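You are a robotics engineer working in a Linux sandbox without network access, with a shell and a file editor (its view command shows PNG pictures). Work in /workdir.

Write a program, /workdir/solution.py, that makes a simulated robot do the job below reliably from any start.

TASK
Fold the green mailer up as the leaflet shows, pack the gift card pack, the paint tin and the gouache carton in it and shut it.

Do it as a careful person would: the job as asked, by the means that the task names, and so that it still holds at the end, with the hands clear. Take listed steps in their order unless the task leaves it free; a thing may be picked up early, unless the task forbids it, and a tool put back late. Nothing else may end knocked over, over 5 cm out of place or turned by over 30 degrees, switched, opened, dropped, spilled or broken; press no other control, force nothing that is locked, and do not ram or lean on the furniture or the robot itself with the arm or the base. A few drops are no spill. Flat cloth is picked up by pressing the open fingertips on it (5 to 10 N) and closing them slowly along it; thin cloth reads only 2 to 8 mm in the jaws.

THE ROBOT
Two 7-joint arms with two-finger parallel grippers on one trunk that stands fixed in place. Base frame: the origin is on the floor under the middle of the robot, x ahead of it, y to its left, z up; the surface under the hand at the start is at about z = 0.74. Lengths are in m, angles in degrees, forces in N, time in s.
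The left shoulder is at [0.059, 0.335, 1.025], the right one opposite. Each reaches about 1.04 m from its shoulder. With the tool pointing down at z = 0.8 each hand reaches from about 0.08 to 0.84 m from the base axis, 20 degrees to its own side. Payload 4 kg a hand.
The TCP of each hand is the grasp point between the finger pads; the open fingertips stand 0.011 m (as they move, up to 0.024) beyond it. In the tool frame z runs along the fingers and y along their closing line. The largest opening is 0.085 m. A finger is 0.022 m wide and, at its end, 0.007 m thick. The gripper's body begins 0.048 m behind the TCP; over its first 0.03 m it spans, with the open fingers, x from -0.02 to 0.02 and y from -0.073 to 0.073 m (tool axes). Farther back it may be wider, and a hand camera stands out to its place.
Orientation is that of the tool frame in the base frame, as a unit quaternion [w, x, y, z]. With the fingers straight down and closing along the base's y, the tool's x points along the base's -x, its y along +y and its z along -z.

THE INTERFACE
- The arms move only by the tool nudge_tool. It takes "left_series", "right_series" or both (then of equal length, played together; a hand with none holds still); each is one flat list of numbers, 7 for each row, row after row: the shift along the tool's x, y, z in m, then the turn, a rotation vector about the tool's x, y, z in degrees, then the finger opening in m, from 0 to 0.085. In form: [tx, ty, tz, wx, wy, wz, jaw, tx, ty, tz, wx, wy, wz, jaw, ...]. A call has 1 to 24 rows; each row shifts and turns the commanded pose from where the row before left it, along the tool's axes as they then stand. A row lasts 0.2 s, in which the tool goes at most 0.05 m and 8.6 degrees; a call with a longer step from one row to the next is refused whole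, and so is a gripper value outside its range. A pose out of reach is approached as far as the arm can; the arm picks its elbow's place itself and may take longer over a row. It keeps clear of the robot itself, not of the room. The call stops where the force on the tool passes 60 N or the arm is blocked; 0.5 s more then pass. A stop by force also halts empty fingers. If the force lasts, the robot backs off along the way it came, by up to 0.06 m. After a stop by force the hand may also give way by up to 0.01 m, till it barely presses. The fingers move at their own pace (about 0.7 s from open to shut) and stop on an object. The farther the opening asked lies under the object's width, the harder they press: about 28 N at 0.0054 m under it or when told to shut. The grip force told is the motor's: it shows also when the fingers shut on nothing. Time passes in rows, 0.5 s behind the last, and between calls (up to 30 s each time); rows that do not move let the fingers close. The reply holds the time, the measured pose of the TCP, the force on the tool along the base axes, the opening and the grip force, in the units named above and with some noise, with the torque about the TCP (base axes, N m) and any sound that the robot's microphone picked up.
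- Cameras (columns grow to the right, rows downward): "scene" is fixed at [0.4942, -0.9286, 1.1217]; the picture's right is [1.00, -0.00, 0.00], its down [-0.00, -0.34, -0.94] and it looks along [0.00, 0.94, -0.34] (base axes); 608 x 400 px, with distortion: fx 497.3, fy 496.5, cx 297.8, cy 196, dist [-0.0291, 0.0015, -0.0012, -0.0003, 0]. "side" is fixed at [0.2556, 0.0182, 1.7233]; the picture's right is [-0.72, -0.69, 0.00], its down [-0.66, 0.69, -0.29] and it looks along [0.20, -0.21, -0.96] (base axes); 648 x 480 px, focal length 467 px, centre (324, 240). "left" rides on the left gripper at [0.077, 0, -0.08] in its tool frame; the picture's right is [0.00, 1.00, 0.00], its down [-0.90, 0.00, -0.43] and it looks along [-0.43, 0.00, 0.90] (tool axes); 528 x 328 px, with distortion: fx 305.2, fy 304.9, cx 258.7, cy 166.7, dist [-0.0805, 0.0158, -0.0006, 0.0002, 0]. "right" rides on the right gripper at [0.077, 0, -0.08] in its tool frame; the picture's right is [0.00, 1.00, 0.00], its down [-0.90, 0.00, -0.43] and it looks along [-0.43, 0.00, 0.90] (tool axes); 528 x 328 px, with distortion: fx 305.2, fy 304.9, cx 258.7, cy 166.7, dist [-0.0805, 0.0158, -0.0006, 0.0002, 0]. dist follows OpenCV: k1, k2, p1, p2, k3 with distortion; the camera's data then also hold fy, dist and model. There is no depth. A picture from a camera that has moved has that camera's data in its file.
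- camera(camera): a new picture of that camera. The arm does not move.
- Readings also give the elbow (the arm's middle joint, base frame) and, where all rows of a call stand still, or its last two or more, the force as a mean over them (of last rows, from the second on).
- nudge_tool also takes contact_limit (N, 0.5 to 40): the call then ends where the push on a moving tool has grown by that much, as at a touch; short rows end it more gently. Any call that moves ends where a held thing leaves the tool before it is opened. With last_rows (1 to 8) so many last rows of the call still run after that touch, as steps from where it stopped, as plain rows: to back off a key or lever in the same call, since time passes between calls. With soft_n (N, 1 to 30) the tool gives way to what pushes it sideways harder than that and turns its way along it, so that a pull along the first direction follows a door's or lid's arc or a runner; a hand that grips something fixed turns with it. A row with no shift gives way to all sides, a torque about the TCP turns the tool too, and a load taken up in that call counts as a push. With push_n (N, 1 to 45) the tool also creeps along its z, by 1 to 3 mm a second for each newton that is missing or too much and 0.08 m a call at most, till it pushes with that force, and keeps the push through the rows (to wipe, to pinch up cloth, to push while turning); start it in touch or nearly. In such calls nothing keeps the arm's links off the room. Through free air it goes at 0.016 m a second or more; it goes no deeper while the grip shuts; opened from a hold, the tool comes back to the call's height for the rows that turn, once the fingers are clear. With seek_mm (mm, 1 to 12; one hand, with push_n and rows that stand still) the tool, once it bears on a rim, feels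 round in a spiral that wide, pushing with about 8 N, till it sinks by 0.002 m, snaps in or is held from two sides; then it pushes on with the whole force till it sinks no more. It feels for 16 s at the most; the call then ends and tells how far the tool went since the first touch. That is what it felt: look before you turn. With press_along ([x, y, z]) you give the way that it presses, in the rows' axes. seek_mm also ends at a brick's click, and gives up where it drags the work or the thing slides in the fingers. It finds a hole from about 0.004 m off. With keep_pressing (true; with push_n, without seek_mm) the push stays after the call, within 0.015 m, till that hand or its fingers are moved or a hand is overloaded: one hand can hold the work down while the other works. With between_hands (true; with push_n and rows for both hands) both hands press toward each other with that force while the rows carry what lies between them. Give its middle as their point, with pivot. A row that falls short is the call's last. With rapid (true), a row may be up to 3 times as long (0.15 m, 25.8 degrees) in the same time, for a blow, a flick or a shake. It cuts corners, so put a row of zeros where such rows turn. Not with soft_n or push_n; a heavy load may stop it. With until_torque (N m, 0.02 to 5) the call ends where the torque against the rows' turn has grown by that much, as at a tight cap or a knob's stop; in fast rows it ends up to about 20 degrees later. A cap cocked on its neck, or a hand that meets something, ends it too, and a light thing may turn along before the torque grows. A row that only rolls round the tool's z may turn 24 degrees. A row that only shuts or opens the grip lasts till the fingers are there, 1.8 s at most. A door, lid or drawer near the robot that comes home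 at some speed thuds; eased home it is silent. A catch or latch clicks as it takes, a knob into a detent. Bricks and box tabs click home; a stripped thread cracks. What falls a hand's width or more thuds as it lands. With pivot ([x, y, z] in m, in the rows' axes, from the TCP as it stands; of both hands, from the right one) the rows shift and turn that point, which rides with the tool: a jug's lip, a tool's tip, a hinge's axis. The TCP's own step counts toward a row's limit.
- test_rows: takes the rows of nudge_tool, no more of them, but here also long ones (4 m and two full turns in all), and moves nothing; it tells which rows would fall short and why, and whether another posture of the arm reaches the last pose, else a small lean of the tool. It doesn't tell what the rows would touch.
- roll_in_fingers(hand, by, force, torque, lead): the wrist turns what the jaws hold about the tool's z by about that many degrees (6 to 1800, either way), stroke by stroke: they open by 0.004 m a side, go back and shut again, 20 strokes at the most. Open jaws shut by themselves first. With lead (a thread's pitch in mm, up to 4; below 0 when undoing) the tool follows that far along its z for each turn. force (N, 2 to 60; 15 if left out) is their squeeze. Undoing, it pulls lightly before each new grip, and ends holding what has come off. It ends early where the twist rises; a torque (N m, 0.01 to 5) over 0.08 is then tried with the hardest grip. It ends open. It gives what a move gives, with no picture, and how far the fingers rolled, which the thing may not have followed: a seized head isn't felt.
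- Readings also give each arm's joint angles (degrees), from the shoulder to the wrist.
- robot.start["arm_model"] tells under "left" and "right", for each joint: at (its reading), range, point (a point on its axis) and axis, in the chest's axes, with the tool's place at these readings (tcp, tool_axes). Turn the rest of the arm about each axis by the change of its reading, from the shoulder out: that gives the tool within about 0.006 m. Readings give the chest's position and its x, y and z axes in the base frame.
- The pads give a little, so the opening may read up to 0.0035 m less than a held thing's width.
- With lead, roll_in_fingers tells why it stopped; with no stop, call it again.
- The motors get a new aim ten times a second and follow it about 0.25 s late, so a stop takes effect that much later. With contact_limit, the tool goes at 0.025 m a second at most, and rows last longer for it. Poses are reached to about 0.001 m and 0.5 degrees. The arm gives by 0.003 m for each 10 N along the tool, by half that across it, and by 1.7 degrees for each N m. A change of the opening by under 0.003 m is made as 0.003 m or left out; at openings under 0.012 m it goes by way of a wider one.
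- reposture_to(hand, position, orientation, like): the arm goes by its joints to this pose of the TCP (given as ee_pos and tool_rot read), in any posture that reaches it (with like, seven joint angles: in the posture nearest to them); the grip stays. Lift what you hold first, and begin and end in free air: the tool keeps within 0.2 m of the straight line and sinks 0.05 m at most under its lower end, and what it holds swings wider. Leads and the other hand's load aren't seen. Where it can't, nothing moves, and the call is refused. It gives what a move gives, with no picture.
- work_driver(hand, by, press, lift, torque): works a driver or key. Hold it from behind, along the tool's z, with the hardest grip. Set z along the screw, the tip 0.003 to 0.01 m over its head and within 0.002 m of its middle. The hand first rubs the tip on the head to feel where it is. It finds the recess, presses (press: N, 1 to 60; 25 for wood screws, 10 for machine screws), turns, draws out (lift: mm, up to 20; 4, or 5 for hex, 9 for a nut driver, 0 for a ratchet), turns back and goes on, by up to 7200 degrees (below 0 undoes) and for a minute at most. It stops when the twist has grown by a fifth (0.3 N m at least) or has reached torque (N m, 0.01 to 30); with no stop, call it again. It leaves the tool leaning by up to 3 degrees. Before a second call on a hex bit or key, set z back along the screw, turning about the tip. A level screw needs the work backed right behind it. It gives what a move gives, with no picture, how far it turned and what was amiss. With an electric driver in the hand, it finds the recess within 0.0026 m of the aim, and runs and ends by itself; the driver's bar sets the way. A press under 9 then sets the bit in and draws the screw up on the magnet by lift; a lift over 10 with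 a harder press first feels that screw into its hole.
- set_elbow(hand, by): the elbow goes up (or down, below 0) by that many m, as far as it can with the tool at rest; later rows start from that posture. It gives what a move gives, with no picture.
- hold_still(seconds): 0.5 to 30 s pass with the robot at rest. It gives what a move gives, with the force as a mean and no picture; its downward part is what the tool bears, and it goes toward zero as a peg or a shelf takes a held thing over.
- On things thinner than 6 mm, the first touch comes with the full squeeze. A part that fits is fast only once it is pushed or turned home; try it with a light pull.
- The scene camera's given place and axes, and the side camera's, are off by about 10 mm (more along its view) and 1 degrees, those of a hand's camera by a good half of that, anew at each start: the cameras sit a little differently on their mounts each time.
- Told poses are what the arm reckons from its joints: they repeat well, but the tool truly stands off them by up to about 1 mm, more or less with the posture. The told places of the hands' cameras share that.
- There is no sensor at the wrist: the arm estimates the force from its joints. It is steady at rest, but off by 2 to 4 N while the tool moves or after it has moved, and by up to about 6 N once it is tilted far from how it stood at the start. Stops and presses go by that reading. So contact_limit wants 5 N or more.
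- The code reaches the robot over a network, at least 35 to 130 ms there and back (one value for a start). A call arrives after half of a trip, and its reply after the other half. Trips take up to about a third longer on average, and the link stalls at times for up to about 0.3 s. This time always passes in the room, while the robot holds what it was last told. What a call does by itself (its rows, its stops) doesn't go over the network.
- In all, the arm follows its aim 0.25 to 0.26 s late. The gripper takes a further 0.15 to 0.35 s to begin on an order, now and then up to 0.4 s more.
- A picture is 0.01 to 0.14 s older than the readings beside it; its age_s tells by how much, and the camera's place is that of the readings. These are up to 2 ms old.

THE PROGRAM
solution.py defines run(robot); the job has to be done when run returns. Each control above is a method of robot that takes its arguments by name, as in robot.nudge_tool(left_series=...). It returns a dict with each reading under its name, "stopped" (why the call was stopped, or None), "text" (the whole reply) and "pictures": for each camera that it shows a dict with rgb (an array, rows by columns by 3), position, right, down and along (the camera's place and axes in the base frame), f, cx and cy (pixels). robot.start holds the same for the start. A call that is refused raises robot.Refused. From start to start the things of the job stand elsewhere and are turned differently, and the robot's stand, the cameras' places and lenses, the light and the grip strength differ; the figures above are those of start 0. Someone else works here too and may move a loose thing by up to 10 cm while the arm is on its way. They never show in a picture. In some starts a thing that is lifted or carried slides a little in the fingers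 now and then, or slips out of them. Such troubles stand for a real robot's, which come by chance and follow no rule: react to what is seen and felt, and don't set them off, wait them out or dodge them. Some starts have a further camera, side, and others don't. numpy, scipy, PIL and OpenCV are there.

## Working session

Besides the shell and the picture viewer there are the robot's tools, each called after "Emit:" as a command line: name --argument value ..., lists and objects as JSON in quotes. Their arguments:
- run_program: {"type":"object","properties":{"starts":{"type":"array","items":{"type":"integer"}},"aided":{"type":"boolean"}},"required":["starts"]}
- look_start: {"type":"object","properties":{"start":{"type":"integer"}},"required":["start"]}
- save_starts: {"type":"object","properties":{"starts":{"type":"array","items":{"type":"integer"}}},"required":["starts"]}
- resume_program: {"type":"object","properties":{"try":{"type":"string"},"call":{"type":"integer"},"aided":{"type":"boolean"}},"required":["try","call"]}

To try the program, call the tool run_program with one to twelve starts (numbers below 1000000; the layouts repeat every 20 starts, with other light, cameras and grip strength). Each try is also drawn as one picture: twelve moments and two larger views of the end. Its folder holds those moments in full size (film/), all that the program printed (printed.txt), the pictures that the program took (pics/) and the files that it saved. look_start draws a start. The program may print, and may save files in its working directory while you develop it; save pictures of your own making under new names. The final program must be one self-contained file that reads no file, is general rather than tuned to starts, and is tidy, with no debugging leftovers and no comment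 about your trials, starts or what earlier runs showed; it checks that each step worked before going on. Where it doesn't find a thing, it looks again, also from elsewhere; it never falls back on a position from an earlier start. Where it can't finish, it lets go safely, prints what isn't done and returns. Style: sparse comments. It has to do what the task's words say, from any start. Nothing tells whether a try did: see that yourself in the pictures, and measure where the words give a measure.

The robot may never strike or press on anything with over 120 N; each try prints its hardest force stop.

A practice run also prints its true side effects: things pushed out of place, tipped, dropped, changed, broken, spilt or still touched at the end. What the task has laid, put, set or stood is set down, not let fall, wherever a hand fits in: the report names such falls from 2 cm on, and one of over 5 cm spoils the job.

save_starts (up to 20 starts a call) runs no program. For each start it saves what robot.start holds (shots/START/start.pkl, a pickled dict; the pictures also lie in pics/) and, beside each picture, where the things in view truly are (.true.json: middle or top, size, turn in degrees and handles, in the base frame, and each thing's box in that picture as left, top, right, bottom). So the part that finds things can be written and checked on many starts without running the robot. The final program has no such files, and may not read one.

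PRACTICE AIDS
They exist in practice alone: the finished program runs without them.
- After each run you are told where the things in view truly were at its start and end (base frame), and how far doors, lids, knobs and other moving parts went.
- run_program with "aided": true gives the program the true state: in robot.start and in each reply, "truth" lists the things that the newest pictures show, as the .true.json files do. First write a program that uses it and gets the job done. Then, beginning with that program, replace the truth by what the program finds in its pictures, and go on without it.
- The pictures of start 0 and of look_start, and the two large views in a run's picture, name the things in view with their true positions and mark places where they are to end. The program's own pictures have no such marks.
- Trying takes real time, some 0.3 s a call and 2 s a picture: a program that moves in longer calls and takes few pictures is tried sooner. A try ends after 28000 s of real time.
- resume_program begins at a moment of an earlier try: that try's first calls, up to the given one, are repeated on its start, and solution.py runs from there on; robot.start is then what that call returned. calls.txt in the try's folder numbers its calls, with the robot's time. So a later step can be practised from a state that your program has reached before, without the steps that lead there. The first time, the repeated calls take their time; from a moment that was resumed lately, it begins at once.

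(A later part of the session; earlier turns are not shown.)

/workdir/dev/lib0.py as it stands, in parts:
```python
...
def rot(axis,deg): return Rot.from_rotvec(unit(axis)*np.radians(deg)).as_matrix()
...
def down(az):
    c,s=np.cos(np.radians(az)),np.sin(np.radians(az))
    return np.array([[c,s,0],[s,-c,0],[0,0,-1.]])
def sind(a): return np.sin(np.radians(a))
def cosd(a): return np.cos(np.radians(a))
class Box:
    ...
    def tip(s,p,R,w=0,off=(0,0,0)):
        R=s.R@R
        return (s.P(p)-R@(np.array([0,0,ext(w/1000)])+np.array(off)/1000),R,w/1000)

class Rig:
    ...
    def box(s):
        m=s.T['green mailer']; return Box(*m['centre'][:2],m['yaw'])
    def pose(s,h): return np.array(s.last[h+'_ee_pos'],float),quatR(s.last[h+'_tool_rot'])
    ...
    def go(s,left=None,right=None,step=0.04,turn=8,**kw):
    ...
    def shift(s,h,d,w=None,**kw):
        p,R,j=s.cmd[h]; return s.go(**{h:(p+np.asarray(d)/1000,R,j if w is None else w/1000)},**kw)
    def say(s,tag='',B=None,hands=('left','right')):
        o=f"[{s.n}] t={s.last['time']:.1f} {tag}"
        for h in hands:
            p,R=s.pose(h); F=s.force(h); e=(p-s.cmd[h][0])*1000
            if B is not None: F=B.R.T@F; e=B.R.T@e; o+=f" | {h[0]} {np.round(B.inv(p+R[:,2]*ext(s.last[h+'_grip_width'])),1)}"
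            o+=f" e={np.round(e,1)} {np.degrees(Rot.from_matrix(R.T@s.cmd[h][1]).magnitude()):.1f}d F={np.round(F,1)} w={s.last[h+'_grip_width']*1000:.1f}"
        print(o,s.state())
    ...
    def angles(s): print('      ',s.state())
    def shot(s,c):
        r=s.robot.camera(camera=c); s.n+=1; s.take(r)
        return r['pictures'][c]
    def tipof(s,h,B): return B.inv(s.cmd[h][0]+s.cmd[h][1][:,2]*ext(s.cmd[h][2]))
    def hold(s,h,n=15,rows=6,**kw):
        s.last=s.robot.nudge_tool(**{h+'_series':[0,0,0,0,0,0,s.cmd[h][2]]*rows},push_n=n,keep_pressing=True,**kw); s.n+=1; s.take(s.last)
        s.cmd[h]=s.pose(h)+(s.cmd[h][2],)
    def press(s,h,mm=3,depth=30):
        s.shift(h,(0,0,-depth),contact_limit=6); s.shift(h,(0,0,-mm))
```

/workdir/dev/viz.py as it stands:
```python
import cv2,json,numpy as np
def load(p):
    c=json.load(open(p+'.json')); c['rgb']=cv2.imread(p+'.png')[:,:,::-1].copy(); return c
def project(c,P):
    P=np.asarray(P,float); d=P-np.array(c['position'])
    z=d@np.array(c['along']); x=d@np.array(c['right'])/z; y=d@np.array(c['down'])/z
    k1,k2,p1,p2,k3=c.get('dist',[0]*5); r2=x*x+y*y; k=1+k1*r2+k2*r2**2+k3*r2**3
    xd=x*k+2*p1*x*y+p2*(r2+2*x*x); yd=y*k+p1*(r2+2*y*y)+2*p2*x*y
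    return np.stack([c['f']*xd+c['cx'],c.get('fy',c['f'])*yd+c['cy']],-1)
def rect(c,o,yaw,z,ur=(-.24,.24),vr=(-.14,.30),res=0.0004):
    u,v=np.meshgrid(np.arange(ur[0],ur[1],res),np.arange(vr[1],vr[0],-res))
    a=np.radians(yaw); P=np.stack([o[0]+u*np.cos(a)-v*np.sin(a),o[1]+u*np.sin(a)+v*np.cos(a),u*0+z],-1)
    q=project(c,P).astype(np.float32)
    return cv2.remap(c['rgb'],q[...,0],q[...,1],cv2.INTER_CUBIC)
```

Emit:
resume_program --try "runs/006_start4" --call 9 --aided true

```text
start 4: the program ran to its end; ended at 37 s after 21 calls; force stops 0; side effects: mailer is still touched; picture: runs/010_start4/film.png
truly, at the start (base frame, m): green mailer middle [0.453, -0.18, 0.741], turned -98.0 degrees; gift card pack middle [0.484, 0.228, 0.752], turned -92.0 degrees; green mailer inside top [0.457, -0.181, 0.743], turned -98.0 degrees; paint tin middle [0.394, 0.227, 0.752], turned -87.0 degrees; gouache carton middle [0.567, 0.228, 0.753], turned -88.0 degrees; green mailer back wall middle [0.538, -0.192, 0.741], turned to -0.0 degrees (shut 90.0, open 0.0); green mailer left back ear middle [0.551, -0.084, 0.741], turned to 0.0 degrees (shut 90.0, open 0.0); goods tray middle [0.479, 0.228, 0.745], turned -90.0 degrees; green mailer left outer wall middle [0.469, -0.061, 0.741], turned to -0.0 degrees (shut 90.0, open 0.0); green mailer lid middle [0.621, -0.203, 0.741], turned to -0.0 degrees (shut 90.0, open 0.0); green mailer left lid wing middle [0.635, -0.104, 0.741], turned to 0.0 degrees (shut 90.0, open 0.0); green mailer left wall top middle [0.474, -0.027, 0.741], turned to 0.0 degrees (shut 90.0, open 0.0); green mailer right back ear middle [0.522, -0.299, 0.741], turned to 0.0 degrees (shut 90.0, open 0.0); green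 mailer front wall middle [0.369, -0.169, 0.741], turned to 0.0 degrees (shut 90.0, open 0.0); green mailer left inner wall middle [0.479, 0.007, 0.741], turned to 0.0 degrees (shut 90.0, open 0.0); green mailer left front ear middle [0.385, -0.061, 0.741], turned to -0.0 degrees (shut 90.0, open 0.0)
truly, at the end (base frame, m): green mailer middle [0.453, -0.181, 0.741], turned -98.0 degrees; gift card pack middle [0.484, 0.228, 0.752], turned -92.0 degrees; green mailer inside top [0.457, -0.181, 0.743], turned -98.0 degrees; paint tin middle [0.394, 0.227, 0.752], turned -87.0 degrees; gouache carton middle [0.567, 0.228, 0.753], turned -88.0 degrees; green mailer front wall middle [0.369, -0.17, 0.742], turned to 1.1 degrees (shut 90.0, open 0.0); green mailer back wall middle [0.538, -0.192, 0.742], turned to 0.0 degrees (shut 90.0, open 0.0); green mailer right front ear middle [0.356, -0.278, 0.742], turned to 0.0 degrees (shut 90.0, open 0.0); green mailer left outer wall middle [0.469, -0.062, 0.742], turned to 0.3 degrees (shut 90.0, open 0.0); green mailer right outer wall middle [0.438, -0.3, 0.742], turned to 0.0 degrees (shut 90.0, open 0.0); green mailer left front ear middle [0.384, -0.062, 0.742], turned to 0.0 degrees (shut 90.0, open 0.0); green mailer left back ear middle [0.551, -0.084, 0.742], turned to 0.0 degrees (shut 90.0, open 0.0); green mailer right back ear middle [0.522, -0.3, 0.742], turned to 0.0 degrees (shut 90.0, open 0.0); green mailer left wall top middle [0.473, -0.027, 0.742], turned to 0.0 degrees (shut 90.0, open 0.0); green mailer right wall top middle [0.433, -0.334, 0.742], turned to -0.0 degrees (shut 90.0, open 0.0); green mailer lid middle [0.621, -0.203, 0.742], turned to -0.0 degrees (shut 90.0, open 0.0)
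truly, parts that move: green mailer back wall turns from 90 (shut) to 0 (open) degrees: -0 at the start, -0 to -0 on the way, 0 at the end; green mailer left back ear turns from 90 (shut) to 0 (open) degrees: 0 at the start, 0 to 0 on the way, 0 at the end; green mailer left outer wall turns from 90 (shut) to 0 (open) degrees: -0 at the start, -0 to 0.3 on the way, 0.3 at the end; green mailer lid turns from 90 (shut) to 0 (open) degrees: -0 at the start, -0 to -0 on the way, -0 at the end; green mailer left lid wing turns from 90 (shut) to 0 (open) degrees: 0 at the start, 0 to 0 on the way, 0 at the end; green mailer left wall top turns from 90 (shut) to 0 (open) degrees: 0 at the start, 0 to 0 on the way, 0 at the end; green mailer right back ear turns from 90 (shut) to 0 (open) degrees: 0 at the start, 0 to 0 on the way, 0 at the end; green mailer front wall turns from 90 (shut) to 0 (open) degrees: 0 at the start, 0 to 15 on the way, 1.1 at the end
[1] t=18.6  | l [-1.6 -8.1  4.5] e=[0. 0. 0.] 0.0d F=[-2.7  3.5 26.7] w=77.5 | r [  30.1 -128.5    0.4] e=[-0.1 -0.1  0.1] 0.0d F=[-0.6 -1.2 -0.2] w=0.0 [0.453, -0.18, 0.741] -98.0 0 
--- pad 4
[9] t=29.3 edge | r [ 30.4 -91.7   3. ] e=[ 0.  -3.6  0. ] 0.2d F=[ 0.  -5.2  2.1] w=50.8 [0.453, -0.18, 0.741] -98.0 0 
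[10] t=30.1 a=2 | r [ 30.5 -91.7   4.4] e=[ 0.  -3.9 -0.8] 0.3d F=[-1.3 -7.8  0.6] w=50.8 [0.453, -0.18, 0.741] -98.0 0 fw=1.3
[11] t=30.8 a=4 | r [ 30.4 -91.4   6.7] e=[-0.1 -4.1 -0.7] 0.4d F=[-0.9 -8.4  0.2] w=50.8 [0.453, -0.18, 0.741] -98.0 0 fw=3.3
[12] t=31.6 a=6 | r [ 30.5 -91.1   8.5] e=[ 0.1 -4.4 -1.1] 0.4d F=[-2.2 -8.3  0.8] w=50.8 [0.453, -0.18, 0.741] -98.0 0 fw=5.3
[13] t=32.3 a=9 | r [ 31.1 -90.1  11.4] e=[ 0.6 -4.4 -1.5] 0.3d F=[ 0.2 -9.3 -1.7] w=51.3 [0.453, -0.181, 0.741] -98.0 0 fw=7.1
[14] t=33.0 a=12 | r [ 31.  -89.3  14.5] e=[ 0.5 -4.4 -1.6] 0.3d F=[-1.8 -7.5 -1.3] w=50.8 [0.453, -0.181, 0.741] -98.0 0 fw=10.3
[15] t=33.8 a=16 | r [ 31.  -88.7  18.6] e=[ 0.5 -4.8 -1.8] 0.3d F=[ 0.1 -8.  -2.4] w=50.8 [0.453, -0.181, 0.741] -98.0 0 fw=13.9
[16] t=34.5 a=20 | r [ 31.3 -87.4  22.8] e=[ 0.8 -5.  -1.7] 0.3d F=[ 1.3 -4.5 -0.7] w=50.8 [0.453, -0.181, 0.741] -98.0 0 fw=15.0
[17] t=35.3 a=25 | r [ 30.3 -79.6  29.7] e=[-0.1  0.5  0.3] 0.6d F=[-2.1 -0.4  0.7] w=49.7 [0.453, -0.181, 0.741] -98.0 0 fw=1.1
[18] t=36.0 a=30 | r [ 30.2 -77.7  34.7] e=[-0.2 -0.1  0.4] 0.7d F=[1.5 0.4 0.5] w=49.7 [0.453, -0.181, 0.741] -98.0 0 fw=1.1
       [0.453, -0.181, 0.741] -98.0 0 fw=1.1
```

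```bash
cd /workdir; cat > dev/e2.py <<'E'
def run(robot):
    g=Rig(robot); B=Box(0.453,-0.18,-98); g.cmd['right']=g.cmd['right'][:2]+(0,)
    g.hold('left',25); g.say('',B)
    g.shift('right',B.R@[0,-10,20])
    g.go(right=[B.tip((30,-145,40),down(-180))])
    w=30; off=(0,-w/2,0); u=30
    T=lambda p,t=6:B.tip(p,rot(X,t)@down(-180),w,off)
    g.go(right=T((u,-125,30))); g.go(right=T((u,-125,8))); g.press('right',-0.0)
    g.shift('right',B.R@[0,14,0],contact_limit=5,step=0.002); g.say('edge',B,['right'])
    p0=g.tipof('right',B)+rot(X,6)@down(-180)@np.array(off); print(p0)
    g.go(right=T(p0+[0,4,0])); g.say('pre',B,['right'])
    g.go(right=[T([u,-54-(-54-p0[1]-5)*cosd(a),p0[2]+(-54-p0[1]-5)*sind(a)]) for a in (8,18,30,42,55)]); g.say('55',B,['right'])
    g.shot('scene'); g.shot('right')
    g.go(right=T((u,-135,50))); g.angles()
    g.go(right=T((u,-135,50))); g.angles()
E
cat dev/lib0.py dev/e2.py > solution.py
```

```text
(no output)
```

Emit:
resume_program --try "runs/006_start4" --call 9 --aided true

```text
start 4: the program ran to its end; ended at 32 s after 14 calls; force stops 0; side effects: mailer is still touched; picture: runs/011_start4/film.png
truly, at the start (base frame, m): green mailer middle [0.453, -0.18, 0.741], turned -98.0 degrees; gift card pack middle [0.484, 0.228, 0.752], turned -92.0 degrees; green mailer inside top [0.457, -0.181, 0.743], turned -98.0 degrees; paint tin middle [0.394, 0.227, 0.752], turned -87.0 degrees; gouache carton middle [0.567, 0.228, 0.753], turned -88.0 degrees; green mailer back wall middle [0.538, -0.192, 0.741], turned to -0.0 degrees (shut 90.0, open 0.0); green mailer left back ear middle [0.551, -0.084, 0.741], turned to 0.0 degrees (shut 90.0, open 0.0); goods tray middle [0.479, 0.228, 0.745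], turned -90.0 degrees; green mailer left outer wall middle [0.469, -0.061, 0.741], turned to -0.0 degrees (shut 90.0, open 0.0); green mailer lid middle [0.621, -0.203, 0.741], turned to -0.0 degrees (shut 90.0, open 0.0); green mailer left lid wing middle [0.635, -0.104, 0.741], turned to 0.0 degrees (shut 90.0, open 0.0); green mailer left wall top middle [0.474, -0.027, 0.741], turned to 0.0 degrees (shut 90.0, open 0.0); green mailer right back ear middle [0.522, -0.299, 0.741], turned to 0.0 degrees (shut 90.0, open 0.0); green mailer front wall middle [0.369, -0.169, 0.741], turned to 0.0 degrees (shut 90.0, open 0.0); green mailer left inner wall middle [0.479, 0.007, 0.741], turned to 0.0 degrees (shut 90.0, open 0.0); green mailer left front ear middle [0.385, -0.061, 0.741], turned to -0.0 degrees (shut 90.0, open 0.0)
truly, at the end (base frame, m): green mailer middle [0.453, -0.18, 0.741], turned -98.0 degrees; gift card pack middle [0.484, 0.228, 0.752], turned -92.0 degrees; green mailer inside top [0.457, -0.181, 0.743], turned -98.0 degrees; paint tin middle [0.394, 0.227, 0.752], turned -87.0 degrees; gouache carton middle [0.567, 0.228, 0.753], turned -88.0 degrees; green mailer front wall middle [0.368, -0.169, 0.742], turned to 0.9 degrees (shut 90.0, open 0.0); green mailer back wall middle [0.538, -0.192, 0.741], turned to 0.0 degrees (shut 90.0, open 0.0); green mailer right front ear middle [0.355, -0.277, 0.742], turned to 0.0 degrees (shut 90.0, open 0.0); green mailer left outer wall middle [0.469, -0.061, 0.741], turned to 0.0 degrees (shut 90.0, open 0.0); green mailer right outer wall middle [0.436, -0.299, 0.741], turned to 0.0 degrees (shut 90.0, open 0.0); green mailer left front ear middle [0.384, -0.061, 0.742], turned to 0.0 degrees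 (shut 90.0, open 0.0); green mailer left back ear middle [0.551, -0.084, 0.742], turned to 0.0 degrees (shut 90.0, open 0.0); green mailer right back ear middle [0.521, -0.299, 0.742], turned to 0.0 degrees (shut 90.0, open 0.0); green mailer left wall top middle [0.474, -0.027, 0.742], turned to -0.0 degrees (shut 90.0, open 0.0); green mailer right wall top middle [0.432, -0.334, 0.742], turned to -0.0 degrees (shut 90.0, open 0.0); green mailer lid middle [0.621, -0.203, 0.741], turned to -0.0 degrees (shut 90.0, open 0.0)
truly, parts that move: green mailer back wall turns from 90 (shut) to 0 (open) degrees: -0 at the start, -0 to -0 on the way, 0 at the end; green mailer left back ear turns from 90 (shut) to 0 (open) degrees: 0 at the start, 0 to 0 on the way, 0 at the end; green mailer left outer wall turns from 90 (shut) to 0 (open) degrees: -0 at the start, -0 to -0 on the way, 0 at the end; green mailer lid turns from 90 (shut) to 0 (open) degrees: -0 at the start, -0 to -0 on the way, -0 at the end; green mailer left lid wing turns from 90 (shut) to 0 (open) degrees: 0 at the start, 0 to 0 on the way, 0 at the end; green mailer left wall top turns from 90 (shut) to 0 (open) degrees: 0 at the start, 0 to 0 on the way, -0 at the end; green mailer right back ear turns from 90 (shut) to 0 (open) degrees: 0 at the start, 0 to 0 on the way, 0 at the end; green mailer front wall turns from 90 (shut) to 0 (open) degrees: 0 at the start, 0 to 0.9 on the way, 0.9 at the end
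[1] t=18.6  | l [-1.6 -8.1  4.5] e=[0. 0. 0.] 0.0d F=[-2.7  3.5 26.7] w=77.5 | r [  30.1 -128.5    0.4] e=[-0.1 -0.1  0.1] 0.0d F=[-0.6 -1.2 -0.2] w=0.0 [0.453, -0.18, 0.741] -98.0 0 
[8] t=27.8 edge | r [  30.2 -105.1    2.1] e=[0. 0. 0.] 0.0d F=[-0.1 -0.8  1.2] w=29.9 [0.453, -0.18, 0.741] -98.0 0 
[  30.1653356  -119.9777912     0.53062128]
[9] t=28.5 pre | r [  30.2 -101.9    2.4] e=[ 0.1 -0.9  0.3] 0.2d F=[-1.3 -1.2  1.1] w=30.4 [0.453, -0.18, 0.741] -98.0 0 
[10] t=30.1 55 | r [ 30.  -74.   52.3] e=[-0.1 -0.   0.2] 0.2d F=[-0.2  1.7  0.9] w=29.9 [0.453, -0.18, 0.741] -98.0 0 fw=0.9
       [0.453, -0.18, 0.741] -98.0 0 fw=0.9
       [0.453, -0.18, 0.741] -98.0 0 fw=0.9
```

```bash
cd /workdir; cat > dev/e2.py <<'E'
def run(robot):
    g=Rig(robot); B=Box(0.453,-0.18,-98); g.cmd['right']=g.cmd['right'][:2]+(0,)
    g.hold('left',25); g.say('',B)
    g.shift('right',B.R@[0,-10,20])
    g.go(right=[B.tip((30,-145,40),down(-180))])
    w=30; off=(0,-w/2,0); u=30
    T=lambda p,t=6:B.tip(p,rot(X,t)@down(-180),w,off)
    g.go(right=T((u,-125,30))); g.go(right=T((u,-121,0.5)))
    g.go(right=T((u,-112,0.5)),step=0.005); g.say('pre',B,['right'])
    g.go(right=[T([u,-54-57*cosd(a),0.5+60*sind(a)]) for a in (8,18,30,42,55)]); g.say('55',B,['right'])
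    g.shot('scene'); g.shot('right')
    g.go(right=T((u,-135,50))); g.angles()
    g.go(right=T((u,-135,50))); g.angles()
E
cat dev/lib0.py dev/e2.py > solution.py
```

```text
(no output)
```

Emit:
resume_program --try "runs/006_start4" --call 9 --aided true

```text
start 4: the program ran to its end; ended at 29 s after 11 calls; force stops 0; side effects: mailer is still touched; picture: runs/012_start4/film.png
truly, at the start (base frame, m): green mailer middle [0.453, -0.18, 0.741], turned -98.0 degrees; gift card pack middle [0.484, 0.228, 0.752], turned -92.0 degrees; green mailer inside top [0.457, -0.181, 0.743], turned -98.0 degrees; paint tin middle [0.394, 0.227, 0.752], turned -87.0 degrees; gouache carton middle [0.567, 0.228, 0.753], turned -88.0 degrees; green mailer back wall middle [0.538, -0.192, 0.741], turned to -0.0 degrees (shut 90.0, open 0.0); green mailer left back ear middle [0.551, -0.084, 0.741], turned to 0.0 degrees (shut 90.0, open 0.0); goods tray middle [0.479, 0.228, 0.745], turned -90.0 degrees; green mailer left outer wall middle [0.469, -0.061, 0.741], turned to -0.0 degrees (shut 90.0, open 0.0); green mailer lid middle [0.621, -0.203, 0.741], turned to -0.0 degrees (shut 90.0, open 0.0); green mailer left lid wing middle [0.635, -0.104, 0.741], turned to 0.0 degrees (shut 90.0, open 0.0); green mailer left wall top middle [0.474, -0.027, 0.741], turned to 0.0 degrees (shut 90.0, open 0.0); green mailer right back ear middle [0.522, -0.299, 0.741], turned to 0.0 degrees (shut 90.0, open 0.0); green mailer front wall middle [0.369, -0.169, 0.741], turned to 0.0 degrees (shut 90.0, open 0.0); green mailer left inner wall middle [0.479, 0.007, 0.741], turned to 0.0 degrees (shut 90.0, open 0.0); green mailer left front ear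 middle [0.385, -0.061, 0.741], turned to -0.0 degrees (shut 90.0, open 0.0)
truly, at the end (base frame, m): green mailer middle [0.453, -0.18, 0.741], turned -98.0 degrees; gift card pack middle [0.484, 0.228, 0.752], turned -92.0 degrees; green mailer inside top [0.457, -0.181, 0.743], turned -98.0 degrees; paint tin middle [0.394, 0.227, 0.752], turned -87.0 degrees; gouache carton middle [0.567, 0.228, 0.753], turned -88.0 degrees; green mailer front wall middle [0.368, -0.169, 0.742], turned to 0.2 degrees (shut 90.0, open 0.0); green mailer back wall middle [0.538, -0.192, 0.741], turned to -0.0 degrees (shut 90.0, open 0.0); green mailer right front ear middle [0.355, -0.277, 0.742], turned to 0.0 degrees (shut 90.0, open 0.0); green mailer left outer wall middle [0.469, -0.061, 0.742], turned to 0.0 degrees (shut 90.0, open 0.0); green mailer right outer wall middle [0.437, -0.299, 0.742], turned to 0.0 degrees (shut 90.0, open 0.0); green mailer left front ear middle [0.384, -0.061, 0.742], turned to 0.0 degrees (shut 90.0, open 0.0); green mailer left back ear middle [0.551, -0.084, 0.742], turned to 0.0 degrees (shut 90.0, open 0.0); green mailer right back ear middle [0.522, -0.299, 0.742], turned to 0.0 degrees (shut 90.0, open 0.0); green mailer left wall top middle [0.474, -0.027, 0.742], turned to -0.0 degrees (shut 90.0, open 0.0); green mailer right wall top middle [0.432, -0.334, 0.742], turned to -0.0 degrees (shut 90.0, open 0.0); green mailer lid middle [0.621, -0.203, 0.742], turned to 0.0 degrees (shut 90.0, open 0.0)
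truly, parts that move: green mailer back wall turns from 90 (shut) to 0 (open) degrees: -0 at the start, -0 to -0 on the way, -0 at the end; green mailer left back ear turns from 90 (shut) to 0 (open) degrees: 0 at the start, 0 to 0 on the way, 0 at the end; green mailer left outer wall turns from 90 (shut) to 0 (open) degrees: -0 at the start, -0 to -0 on the way, 0 at the end; green mailer lid turns from 90 (shut) to 0 (open) degrees: -0 at the start, -0 to -0 on the way, 0 at the end; green mailer left lid wing turns from 90 (shut) to 0 (open) degrees: 0 at the start, 0 to 0 on the way, 0 at the end; green mailer left wall top turns from 90 (shut) to 0 (open) degrees: 0 at the start, 0 to 0 on the way, -0 at the end; green mailer right back ear turns from 90 (shut) to 0 (open) degrees: 0 at the start, 0 to 0 on the way, 0 at the end; green mailer front wall turns from 90 (shut) to 0 (open) degrees: 0 at the start, 0 to 0.2 on the way, 0.2 at the end
[1] t=18.6  | l [-1.6 -8.1  4.5] e=[0. 0. 0.] 0.0d F=[-2.7  3.5 26.7] w=77.5 | r [  30.1 -128.5    0.4] e=[-0.1 -0.1  0.1] 0.0d F=[-0.6 -1.2 -0.2] w=0.0 [0.453, -0.18, 0.741] -98.0 0 
[6] t=25.3 pre | r [  30.2 -101.4    2.1] e=[ 0.2 -4.1 -0.1] 0.4d F=[-1.7 -8.8  3.9] w=31.3 [0.453, -0.18, 0.741] -98.0 0 
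[7] t=26.8 55 | r [ 30.2 -72.4  50.8] e=[ 0.2 -0.7 -0.4] 0.3d F=[1.5 1.5 0.6] w=29.9 [0.453, -0.18, 0.741] -98.0 0 
       [0.453, -0.18, 0.741] -98.0 0 
       [0.453, -0.18, 0.741] -98.0 0
```

```bash
cd /workdir; cat > dev/e2.py <<'E'
def run(robot):
    g=Rig(robot); B=Box(0.453,-0.18,-98); g.cmd['right']=g.cmd['right'][:2]+(0,)
    g.hold('left',35); g.say('',B)
    g.shift('right',B.R@[0,-10,20])
    g.go(right=[B.tip((24,-145,40),down(-180))])
    w=30; off=(0,-w/2,0); u=24
    T=lambda p,t=4:B.tip(p,rot(X,t)@down(-180),w,off)
    g.go(right=T((u,-125,30))); g.go(right=T((u,-121,0.3)))
    g.go(right=T((u,-110,0.3)),step=0.005); g.say('pre',B,['right'])
    for a in (2,4,7,10,14,18,22,26,30,35,40,45,50):
        g.go(right=T([u,-54-56*cosd(a),0.3+60*sind(a)]),step=0.002); g.say(a,B,['right'])
    g.shot('scene'); g.shot('right')
    g.go(right=T((u,-135,50))); g.angles()
    g.go(right=T((u,-135,50))); g.angles()
E
cat dev/lib0.py dev/e2.py > solution.py
```

```text
(no output)
```

Emit:
resume_program --try "runs/006_start4" --call 9 --aided true

```text
start 4: the program ran to its end; ended at 42 s after 23 calls; force stops 0; side effects: mailer is still touched; picture: runs/013_start4/film.png
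truly, at the start (base frame, m): green mailer middle [0.453, -0.18, 0.741], turned -98.0 degrees; gift card pack middle [0.484, 0.228, 0.752], turned -92.0 degrees; green mailer inside top [0.457, -0.181, 0.743], turned -98.0 degrees; paint tin middle [0.394, 0.227, 0.752], turned -87.0 degrees; gouache carton middle [0.567, 0.228, 0.753], turned -88.0 degrees; green mailer back wall middle [0.538, -0.192, 0.741], turned to -0.0 degrees (shut 90.0, open 0.0); green mailer left back ear middle [0.551, -0.084, 0.741], turned to 0.0 degrees (shut 90.0, open 0.0); goods tray middle [0.479, 0.228, 0.745], turned -90.0 degrees; green mailer left outer wall middle [0.469, -0.061, 0.741], turned to -0.0 degrees (shut 90.0, open 0.0); green mailer lid middle [0.621, -0.203, 0.741], turned to -0.0 degrees (shut 90.0, open 0.0); green mailer left lid wing middle [0.635, -0.104, 0.741], turned to 0.0 degrees (shut 90.0, open 0.0); green mailer left wall top middle [0.474, -0.027, 0.741], turned to 0.0 degrees (shut 90.0, open 0.0); green mailer right back ear middle [0.522, -0.299, 0.741], turned to 0.0 degrees (shut 90.0, open 0.0); green mailer front wall middle [0.369, -0.169, 0.741], turned to 0.0 degrees (shut 90.0, open 0.0); green mailer left inner wall middle [0.479, 0.007, 0.741], turned to 0.0 degrees (shut 90.0, open 0.0); green mailer left front ear middle [0.385, -0.061, 0.741], turned to -0.0 degrees (shut 90.0, open 0.0)
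truly, at the end (base frame, m): green mailer middle [0.453, -0.18, 0.741], turned -98.0 degrees; gift card pack middle [0.484, 0.228, 0.752], turned -92.0 degrees; green mailer inside top [0.457, -0.181, 0.743], turned -98.0 degrees; paint tin middle [0.394, 0.227, 0.752], turned -87.0 degrees; gouache carton middle [0.567, 0.228, 0.753], turned -88.0 degrees; green mailer front wall middle [0.368, -0.169, 0.741], turned to 0.0 degrees (shut 90.0, open 0.0); green mailer back wall middle [0.537, -0.192, 0.741], turned to 0.0 degrees (shut 90.0, open 0.0); green mailer right front ear middle [0.355, -0.277, 0.742], turned to 0.0 degrees (shut 90.0, open 0.0); green mailer left outer wall middle [0.469, -0.061, 0.741], turned to 0.0 degrees (shut 90.0, open 0.0); green mailer right outer wall middle [0.436, -0.299, 0.741], turned to 0.0 degrees (shut 90.0, open 0.0); green mailer left front ear middle [0.384, -0.061, 0.742], turned to 0.0 degrees (shut 90.0, open 0.0); green mailer left back ear middle [0.551, -0.084, 0.742], turned to 0.0 degrees (shut 90.0, open 0.0); green mailer right back ear middle [0.521, -0.3, 0.742], turned to 0.0 degrees (shut 90.0, open 0.0); green mailer left wall top middle [0.474, -0.027, 0.741], turned to -0.0 degrees (shut 90.0, open 0.0); green mailer right wall top middle [0.432, -0.334, 0.741], turned to -0.0 degrees (shut 90.0, open 0.0); green mailer lid middle [0.621, -0.203, 0.741], turned to -0.0 degrees (shut 90.0, open 0.0)
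truly, parts that move: green mailer back wall turns from 90 (shut) to 0 (open) degrees: -0 at the start, -0 to -0 on the way, 0 at the end; green mailer left back ear turns from 90 (shut) to 0 (open) degrees: 0 at the start, 0 to 0 on the way, 0 at the end; green mailer left outer wall turns from 90 (shut) to 0 (open) degrees: -0 at the start, -0 to -0 on the way, 0 at the end; green mailer lid turns from 90 (shut) to 0 (open) degrees: -0 at the start, -0 to -0 on the way, -0 at the end; green mailer left lid wing turns from 90 (shut) to 0 (open) degrees: 0 at the start, 0 to 0 on the way, 0 at the end; green mailer left wall top turns from 90 (shut) to 0 (open) degrees: 0 at the start, 0 to 0 on the way, -0 at the end; green mailer right back ear turns from 90 (shut) to 0 (open) degrees: 0 at the start, 0 to 0 on the way, 0 at the end; green mailer front wall turns from 90 (shut) to 0 (open) degrees: 0 at the start, 0 to 0 on the way, 0 at the end
[1] t=18.6  | l [-0.9 -8.8  3.8] e=[0. 0. 0.] 0.0d F=[-5.7  2.9 36.2] w=80.0 | r [  30.1 -128.6    0.5] e=[-0.2 -0.2  0.2] 0.1d F=[-0.6 -1.2 -0.2] w=0.0 [0.453, -0.18, 0.741] -98.0 0 
[6] t=25.6 pre | r [  24.  -100.9    1.7] e=[ 0.1 -5.7  0.3] 0.5d F=[ -1.4 -11.5   5.1] w=31.5 [0.453, -0.18, 0.741] -98.0 0 
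[7] t=26.6 2 | r [ 24.5 -95.1   4.1] e=[ 0.6 -0.2  0.7] 0.5d F=[-1.8 -1.2  3.8] w=29.9 [0.453, -0.18, 0.741] -98.0 0 
[8] t=27.5 4 | r [ 24.8 -94.7   4.5] e=[ 0.9  0.1 -1. ] 0.5d F=[-0.7  0.4  1.7] w=29.9 [0.453, -0.18, 0.741] -98.0 0 
[9] t=28.5 7 | r [ 24.6 -94.2   8. ] e=[ 0.7  0.3 -0.6] 0.5d F=[0.6 2.4 1. ] w=29.9 [0.453, -0.18, 0.741] -98.0 0 
[10] t=29.4 10 | r [ 24.4 -94.   10.9] e=[ 0.5  0.  -0.9] 0.5d F=[-0.4 -0.1  0.8] w=29.9 [0.453, -0.18, 0.741] -98.0 0 
[11] t=30.7 14 | r [ 24.1 -92.9  14.9] e=[ 0.2  0.4 -0.9] 0.5d F=[-0.5  0.2  0.7] w=29.9 [0.453, -0.18, 0.741] -98.0 0 
[12] t=31.9 18 | r [ 24.  -91.7  18.9] e=[ 0.   0.5 -1. ] 0.5d F=[-0.  -0.6  0.8] w=29.9 [0.453, -0.18, 0.741] -98.0 0 
[13] t=33.0 22 | r [ 24. -91.  23.] e=[ 0.  -0.1 -0.8] 0.5d F=[-0.3  0.3  0.4] w=29.9 [0.453, -0.18, 0.741] -98.0 0 
[14] t=34.2 26 | r [ 24.8 -89.2  26.4] e=[ 0.9  0.  -1.2] 0.5d F=[ 0.7 -0.2  0.1] w=29.9 [0.453, -0.18, 0.741] -98.0 0 
[15] t=35.3 30 | r [ 23.8 -87.3  31.1] e=[-0.1  0.2 -0.2] 0.5d F=[-1.6 -0.3  0.2] w=29.9 [0.453, -0.18, 0.741] -98.0 0 
[16] t=36.5 35 | r [ 23.7 -84.   35.4] e=[-0.2  0.7 -0.3] 0.5d F=[-0.1  0.3  0.1] w=29.9 [0.453, -0.18, 0.741] -98.0 0 
[17] t=37.6 40 | r [ 24.5 -81.9  38.7] e=[ 0.6 -0.1 -1.2] 0.5d F=[0.1 0.  0.8] w=29.9 [0.453, -0.18, 0.741] -98.0 0 
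[18] t=38.8 45 | r [ 24.3 -78.4  43. ] e=[ 0.4  0.1 -0.8] 0.5d F=[-1.1  0.2  0.4] w=29.9 [0.453, -0.18, 0.741] -98.0 0 
[19] t=39.9 50 | r [ 24.6 -74.4  46.6] e=[ 0.6  0.5 -0.7] 0.5d F=[ 0.9 -0.4 -0.1] w=29.9 [0.453, -0.18, 0.741] -98.0 0 
       [0.453, -0.18, 0.741] -98.0 0 
       [0.453, -0.18, 0.741] -98.0 0
```

```bash
cd /workdir; python3 - <<'E'
import sys; sys.path.insert(0,'dev')
from viz import *
ims=[]
for s in range(20):
    c=load(f'shots/{s}/pics/000_side')
    im=rect(c,(0,0),-90,0.74,ur=(-.5,.6),vr=(0.1,0.95),res=0.00275)[:,:,::-1].copy()
    for x in (0.2,0.3,0.7,0.8): 
        y=int((0.95-x)/0.00275); cv2.line(im,(0,y),(400,y),(0,0,255),1); cv2.putText(im,str(x),(0,y),0,0.4,(0,0,255))
    for yy in (0.2,0,-0.2,-0.4):
        x=int((0.5-yy)/0.00275); cv2.line(im,(x,0),(x,400),(255,0,0),1)
    cv2.putText(im,str(s),(5,20),0,0.7,(0,255,255),2)
    ims.append(im[:309,:400])
cv2.imwrite('v/a.png',np.vstack([np.hstack(ims[i*4:i*4+4]) for i in range(5)]))
E
```

```text
(no output)
```

View /workdir/v/a.png

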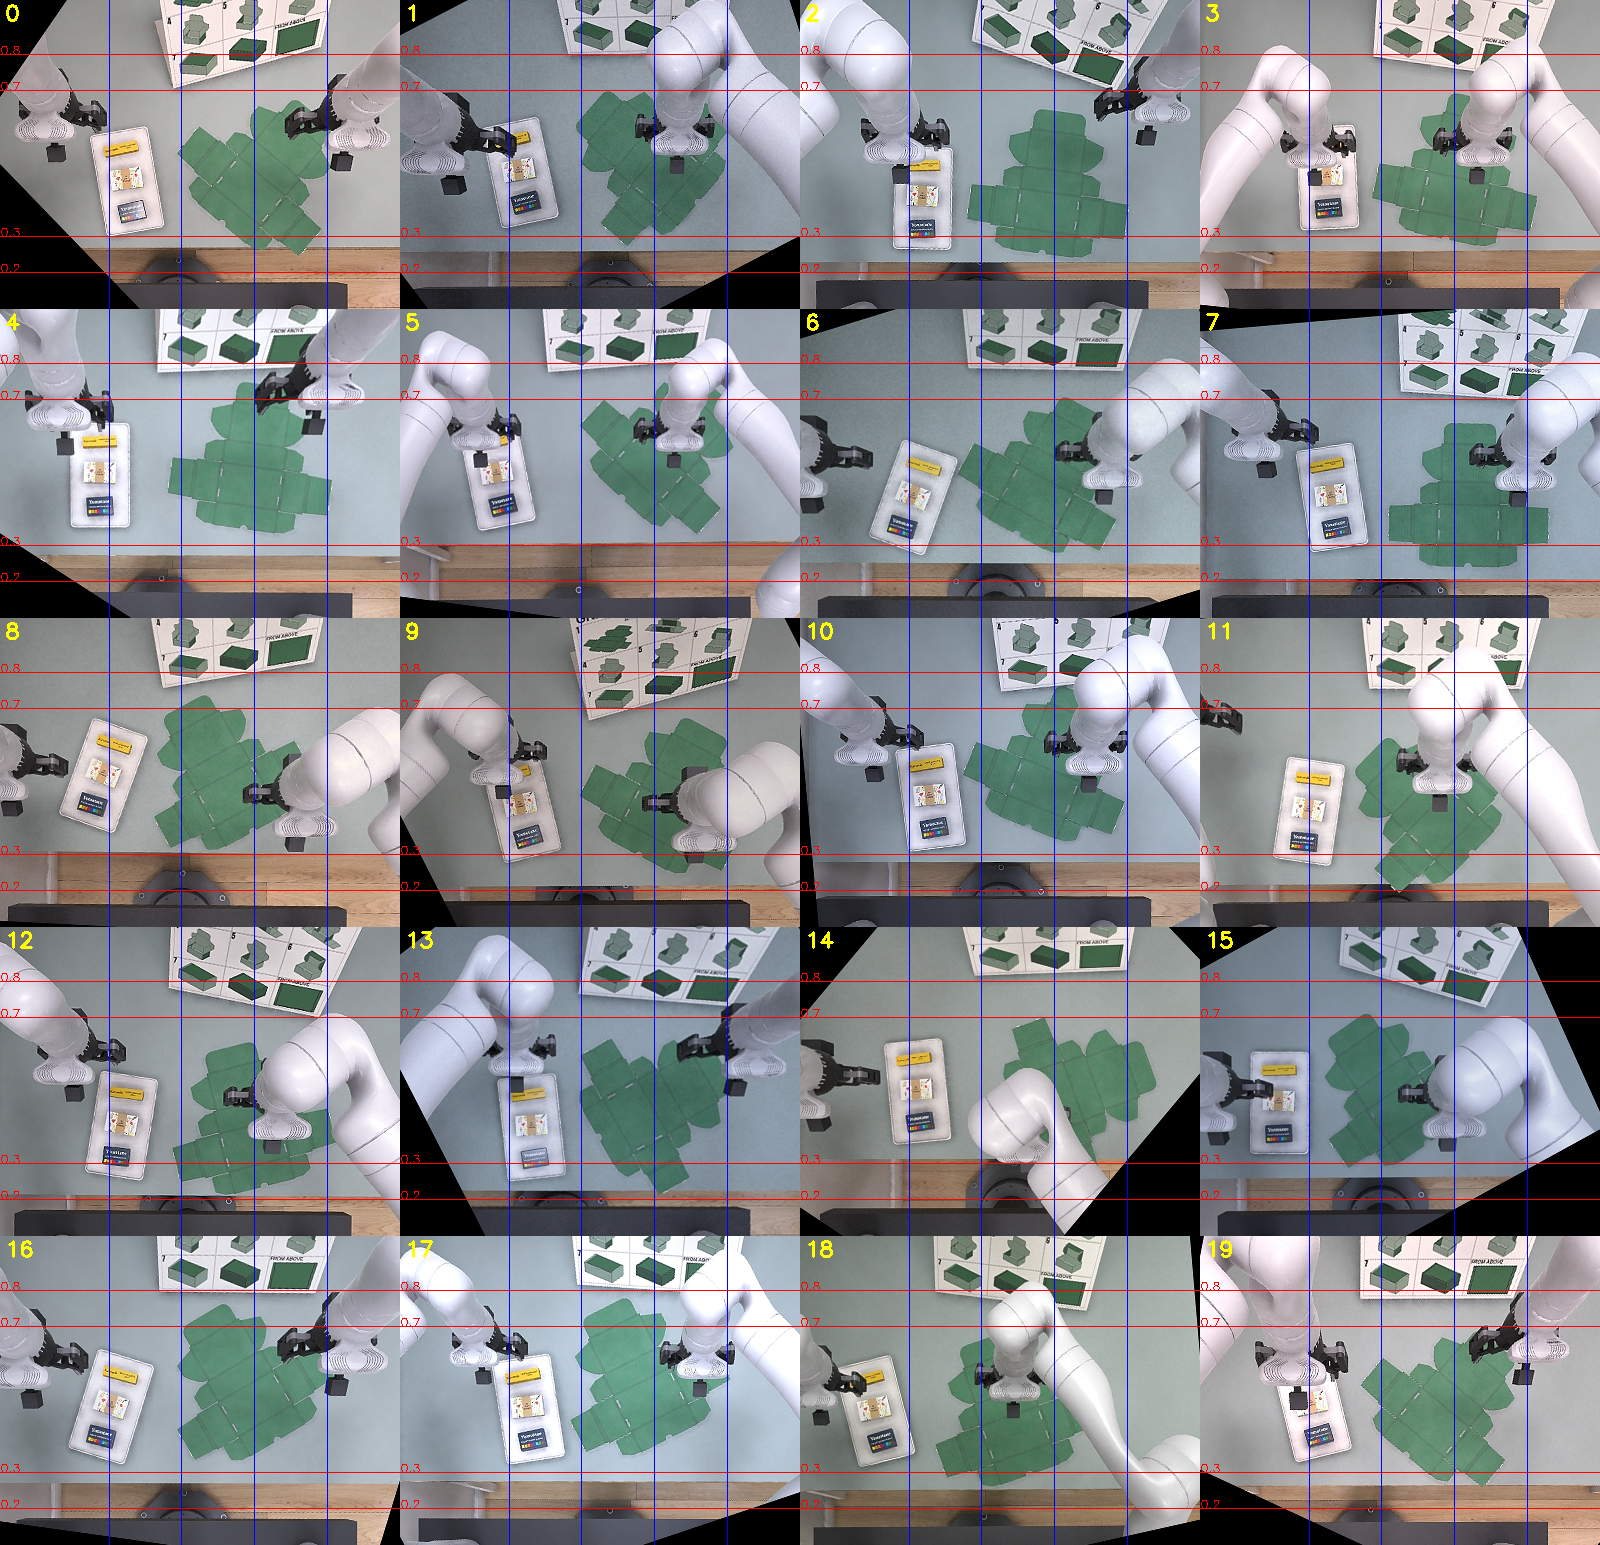

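```bash
cd /workdir; cat > dev/e3.py <<'E'
def run(robot):
    g=Rig(robot); B=g.box()
    g.go(left=(np.array([0.40,0.2,1.0]),down(180),0.05),right=B.tip((0,0,60),down(-90),80)); g.say()
    g.go(right=B.tip((0,0,6),down(-90),80))
    g.hold('right',12); g.say('held',B)
    B2=Box(0.367,-0.13,-90)
    p=g.tipof('right',B)
    g.go(right=B2.tip((0,0,p[2]),down(-90),80),step=0.01,turn=2,push_n=12); g.say('drag',B2)
    g.cmd['right']=g.pose('right')+(0.08,)
    g.shift('right',(0,0,100),w=0); g.shot('right'); g.say('up',B2)
    B=g.box()
    g.go(right=B.tip((0,0,60),down(-180))); g.go(right=B.tip((0,0,60),down(-270)))
    g.go(right=B.tip((0,-5,10),rot(X,-20)@down(-270),0,(-11,0,0))); g.hold('right',30,press_along=(g.cmd['right'][1].T@-Z).tolist()); g.say('held',B)
    T=lambda v,z,t=15:B.tip((0,v,z),rot(X,t)@down(270),50,(-11,0,0))
    g.go(left=T(-130,100)); g.go(left=T(-125,-12)); g.say('low',B)
    g.go(left=T(-114,-12),step=0.004); g.say('in',B)
    g.go(left=T(-110,-5),step=0.004); g.say('in',B)
    for a in (5,15,30,45,60,75,90,105,120):
        r=50
        g.go(left=T(-54-r*cosd(a),r*sind(a)),step=0.005); g.say(a,B)
        if a in(30,60,90,120):
            g.go(left=T(-54-r*cosd(a-50)-10,max(0,r*sind(a-50))),step=0.01); g.say('back',B)
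            g.go(left=g.cmd['left']); g.angles()
    g.shot('scene'); g.shot('right'); g.shot('left')
    robot.hold_still(seconds=20); g.shot('left'); g.angles()
E
cat dev/lib0.py dev/e3.py > solution.py
```

```text
(no output)
```

Emit:
run_program --starts '[4]' --aided true

```text
start 4: the program ran to its end; ended at 71 s after 36 calls; force stops 0; side effects: mailer is still touched; mailer front is still touched; picture: runs/014_start4/film.png
truly, at the start (base frame, m): green mailer middle [0.453, -0.18, 0.741], turned -98.0 degrees; gift card pack middle [0.484, 0.228, 0.752], turned -92.0 degrees; green mailer inside top [0.457, -0.181, 0.743], turned -98.0 degrees; paint tin middle [0.394, 0.227, 0.752], turned -87.0 degrees; gouache carton middle [0.567, 0.228, 0.753], turned -88.0 degrees; green mailer back wall middle [0.538, -0.192, 0.741], turned to -0.0 degrees (shut 90.0, open 0.0); green mailer left back ear middle [0.551, -0.084, 0.741], turned to 0.0 degrees (shut 90.0, open 0.0); goods tray middle [0.479, 0.228, 0.745], turned -90.0 degrees; green mailer left outer wall middle [0.469, -0.061, 0.741], turned to -0.0 degrees (shut 90.0, open 0.0); green mailer lid middle [0.621, -0.203, 0.741], turned to -0.0 degrees (shut 90.0, open 0.0); green mailer left lid wing middle [0.635, -0.104, 0.741], turned to 0.0 degrees (shut 90.0, open 0.0); green mailer left wall top middle [0.474, -0.027, 0.741], turned to 0.0 degrees (shut 90.0, open 0.0); green mailer right back ear middle [0.522, -0.299, 0.741], turned to 0.0 degrees (shut 90.0, open 0.0); green mailer front wall middle [0.369, -0.169, 0.741], turned to 0.0 degrees (shut 90.0, open 0.0); green mailer left inner wall middle [0.479, 0.007, 0.741], turned to 0.0 degrees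 (shut 90.0, open 0.0); green mailer left front ear middle [0.385, -0.061, 0.741], turned to -0.0 degrees (shut 90.0, open 0.0)
truly, at the end (base frame, m): green mailer middle [0.382, -0.136, 0.741], turned -95.0 degrees; gift card pack middle [0.484, 0.228, 0.752], turned -92.0 degrees; green mailer inside top [0.386, -0.137, 0.743], turned -95.0 degrees; paint tin middle [0.394, 0.227, 0.752], turned -87.0 degrees; gouache carton middle [0.567, 0.228, 0.753], turned -88.0 degrees; green mailer front wall middle [0.312, -0.131, 0.768], turned to 58.6 degrees (shut 90.0, open 0.0); green mailer back wall middle [0.467, -0.144, 0.742], turned to 0.0 degrees (shut 90.0, open 0.0); green mailer right front ear middle [0.303, -0.239, 0.767], turned to 0.0 degrees (shut 90.0, open 0.0); green mailer left front ear middle [0.321, -0.022, 0.767], turned to 0.0 degrees (shut 90.0, open 0.0); green mailer right outer wall middle [0.372, -0.256, 0.742], turned to 0.0 degrees (shut 90.0, open 0.0); green mailer left outer wall middle [0.392, -0.017, 0.742], turned to 0.0 degrees (shut 90.0, open 0.0); green mailer right back ear middle [0.457, -0.252, 0.742], turned to 0.0 degrees (shut 90.0, open 0.0); green mailer left back ear middle [0.475, -0.035, 0.742], turned to 0.1 degrees (shut 90.0, open 0.0); green mailer right wall top middle [0.369, -0.291, 0.742], turned to 0.0 degrees (shut 90.0, open 0.0); green mailer left wall top middle [0.395, 0.018, 0.742], turned to -0.0 degrees (shut 90.0, open 0.0); green mailer lid middle [0.551, -0.151, 0.742], turned to -0.0 degrees (shut 90.0, open 0.0)
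truly, parts that move: green mailer back wall turns from 90 (shut) to 0 (open) degrees: -0 at the start, -0 to -0 on the way, 0 at the end; green mailer left back ear turns from 90 (shut) to 0 (open) degrees: 0 at the start, 0 to 0.1 on the way, 0.1 at the end; green mailer left outer wall turns from 90 (shut) to 0 (open) degrees: -0 at the start, -0 to -0 on the way, 0 at the end; green mailer lid turns from 90 (shut) to 0 (open) degrees: -0 at the start, -0 to -0 on the way, -0 at the end; green mailer left lid wing turns from 90 (shut) to 0 (open) degrees: 0 at the start, 0 to 0 on the way, 0 at the end; green mailer left wall top turns from 90 (shut) to 0 (open) degrees: 0 at the start, 0 to 0 on the way, -0 at the end; green mailer right back ear turns from 90 (shut) to 0 (open) degrees: 0 at the start, 0 to 0 on the way, 0 at the end; green mailer front wall turns from 90 (shut) to 0 (open) degrees: 0 at the start, 0 to 114.1 on the way, 58.6 at the end
0.8d F=[ 3.1  0.4 30.5] w=0.0 [0.382, -0.137, 0.741] -95.0 0 fw=18.3
[17] t=28.6 30 | l [   0.4 -111.9   21.8] e=[ 0.4 -3.9 -0.4] 0.2d F=[-0.1 -5.9 -1.8] w=50.4 | r [-1.3  9.5  5.5] e=[-1.   4.1 -0.2] 1.0d F=[ 2.7  0.5 29.9] w=0.0 [0.382, -0.137, 0.741] -95.0 0 fw=31.4
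[18] t=29.9 back | l [   0.6 -122.2   -2.2] e=[ 0.5 -0.7  0.6] 0.2d F=[-0.8 -0.1  0.5] w=50.4 | r [-1.2  9.4  5.5] e=[-1.   4.1 -0.2] 0.8d F=[ 2.7  0.4 30.1] w=0.0 [0.382, -0.137, 0.741] -95.0 0 fw=11.7
       [0.382, -0.137, 0.741] -95.0 0 fw=11.7
[20] t=33.0 45 | l [   0.1 -104.1   33.1] e=[ 0.  -4.1  0.4] 0.2d F=[-0.6 -5.5 -1. ] w=50.8 | r [-1.3  9.5  5.5] e=[-1.   4.1 -0.2] 1.0d F=[ 2.7  0.7 30. ] w=0.0 [0.382, -0.137, 0.741] -95.0 0 fw=43.6
[21] t=34.2 60 | l [  1.1 -92.4  41.9] e=[ 1.  -2.7  1.4] 0.2d F=[-0.1 -3.5 -1.3] w=50.4 | r [-1.3  9.5  5.5] e=[-1.   4.1 -0.2] 1.0d F=[ 2.8  0.6 29.9] w=0.0 [0.382, -0.137, 0.741] -95.0 0 fw=57.4
[22] t=35.7 back | l [   0.1 -124.8    6.4] e=[ 0.1 -0.9  0.5] 0.2d F=[-0.1  0.8  0.1] w=50.4 | r [-1.2  9.4  5.5] e=[-1.   4.1 -0.2] 0.8d F=[ 2.6  0.6 30.6] w=0.0 [0.382, -0.137, 0.741] -95.0 0 fw=25.6
       [0.382, -0.137, 0.741] -95.0 0 fw=25.6
[24] t=39.6 75 | l [  0.5 -79.9  45.3] e=[ 0.4 -2.3 -0.2] 0.2d F=[ 0.7 -2.6 -3.1] w=50.4 | r [-1.3  9.4  5.5] e=[-1.   4.1 -0.2] 0.9d F=[ 2.7  0.6 30. ] w=0.0 [0.382, -0.137, 0.741] -95.0 0 fw=69.8
[25] t=40.8 90 | l [  0.4 -66.7  48.8] e=[ 0.4 -2.   1.6] 0.1d F=[-0.1 -3.3  0.3] w=50.4 | r [-1.3  9.5  5.5] e=[-1.   4.1 -0.2] 1.0d F=[ 2.7  0.7 30. ] w=0.0 [0.382, -0.137, 0.741] -95.0 0 fw=83.8
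[26] t=42.5 back | l [   0.3 -113.5   29.2] e=[ 0.3 -0.6 -0.1] 0.2d F=[1.5 0.2 1. ] w=50.4 | r [-1.3  9.4  5.5] e=[-1.   4.1 -0.2] 0.9d F=[ 2.7  0.6 30.2] w=0.0 [0.382, -0.137, 0.741] -95.0 0 fw=39.6
       [0.382, -0.137, 0.741] -95.0 0 fw=39.6
[28] t=46.4 105 | l [  0.5 -54.2  44.7] e=[ 0.4 -2.4 -0.8] 0.2d F=[ 1.6 -3.5 -2.8] w=50.4 | r [-1.3  9.5  5.5] e=[-1.   4.1 -0.2] 1.0d F=[ 2.7  0.6 30. ] w=0.0 [0.382, -0.137, 0.741] -95.0 0 fw=98.8
[29] t=47.5 120 | l [  0.3 -41.9  41.9] e=[ 0.2 -2.3  1.4] 0.2d F=[ 0.7 -2.7  0.6] w=50.4 | r [-1.3  9.5  5.5] e=[-1.   4.1 -0.2] 1.0d F=[ 2.7  0.5 30.2] w=0.0 [0.382, -0.137, 0.741] -95.0 0 fw=114.1
[30] t=49.3 back | l [  0.1 -92.4  45.1] e=[ 0.  -0.8  0.9] 0.3d F=[ 0.5  1.4 -1.1] w=50.4 | r [-1.3  9.4  5.5] e=[-1.   4.1 -0.2] 0.9d F=[ 2.6  0.6 30.2] w=0.0 [0.382, -0.137, 0.741] -95.0 0 fw=58.6
       [0.382, -0.137, 0.741] -95.0 0 fw=58.5
       [0.382, -0.136, 0.741] -95.0 0 fw=58.6
```

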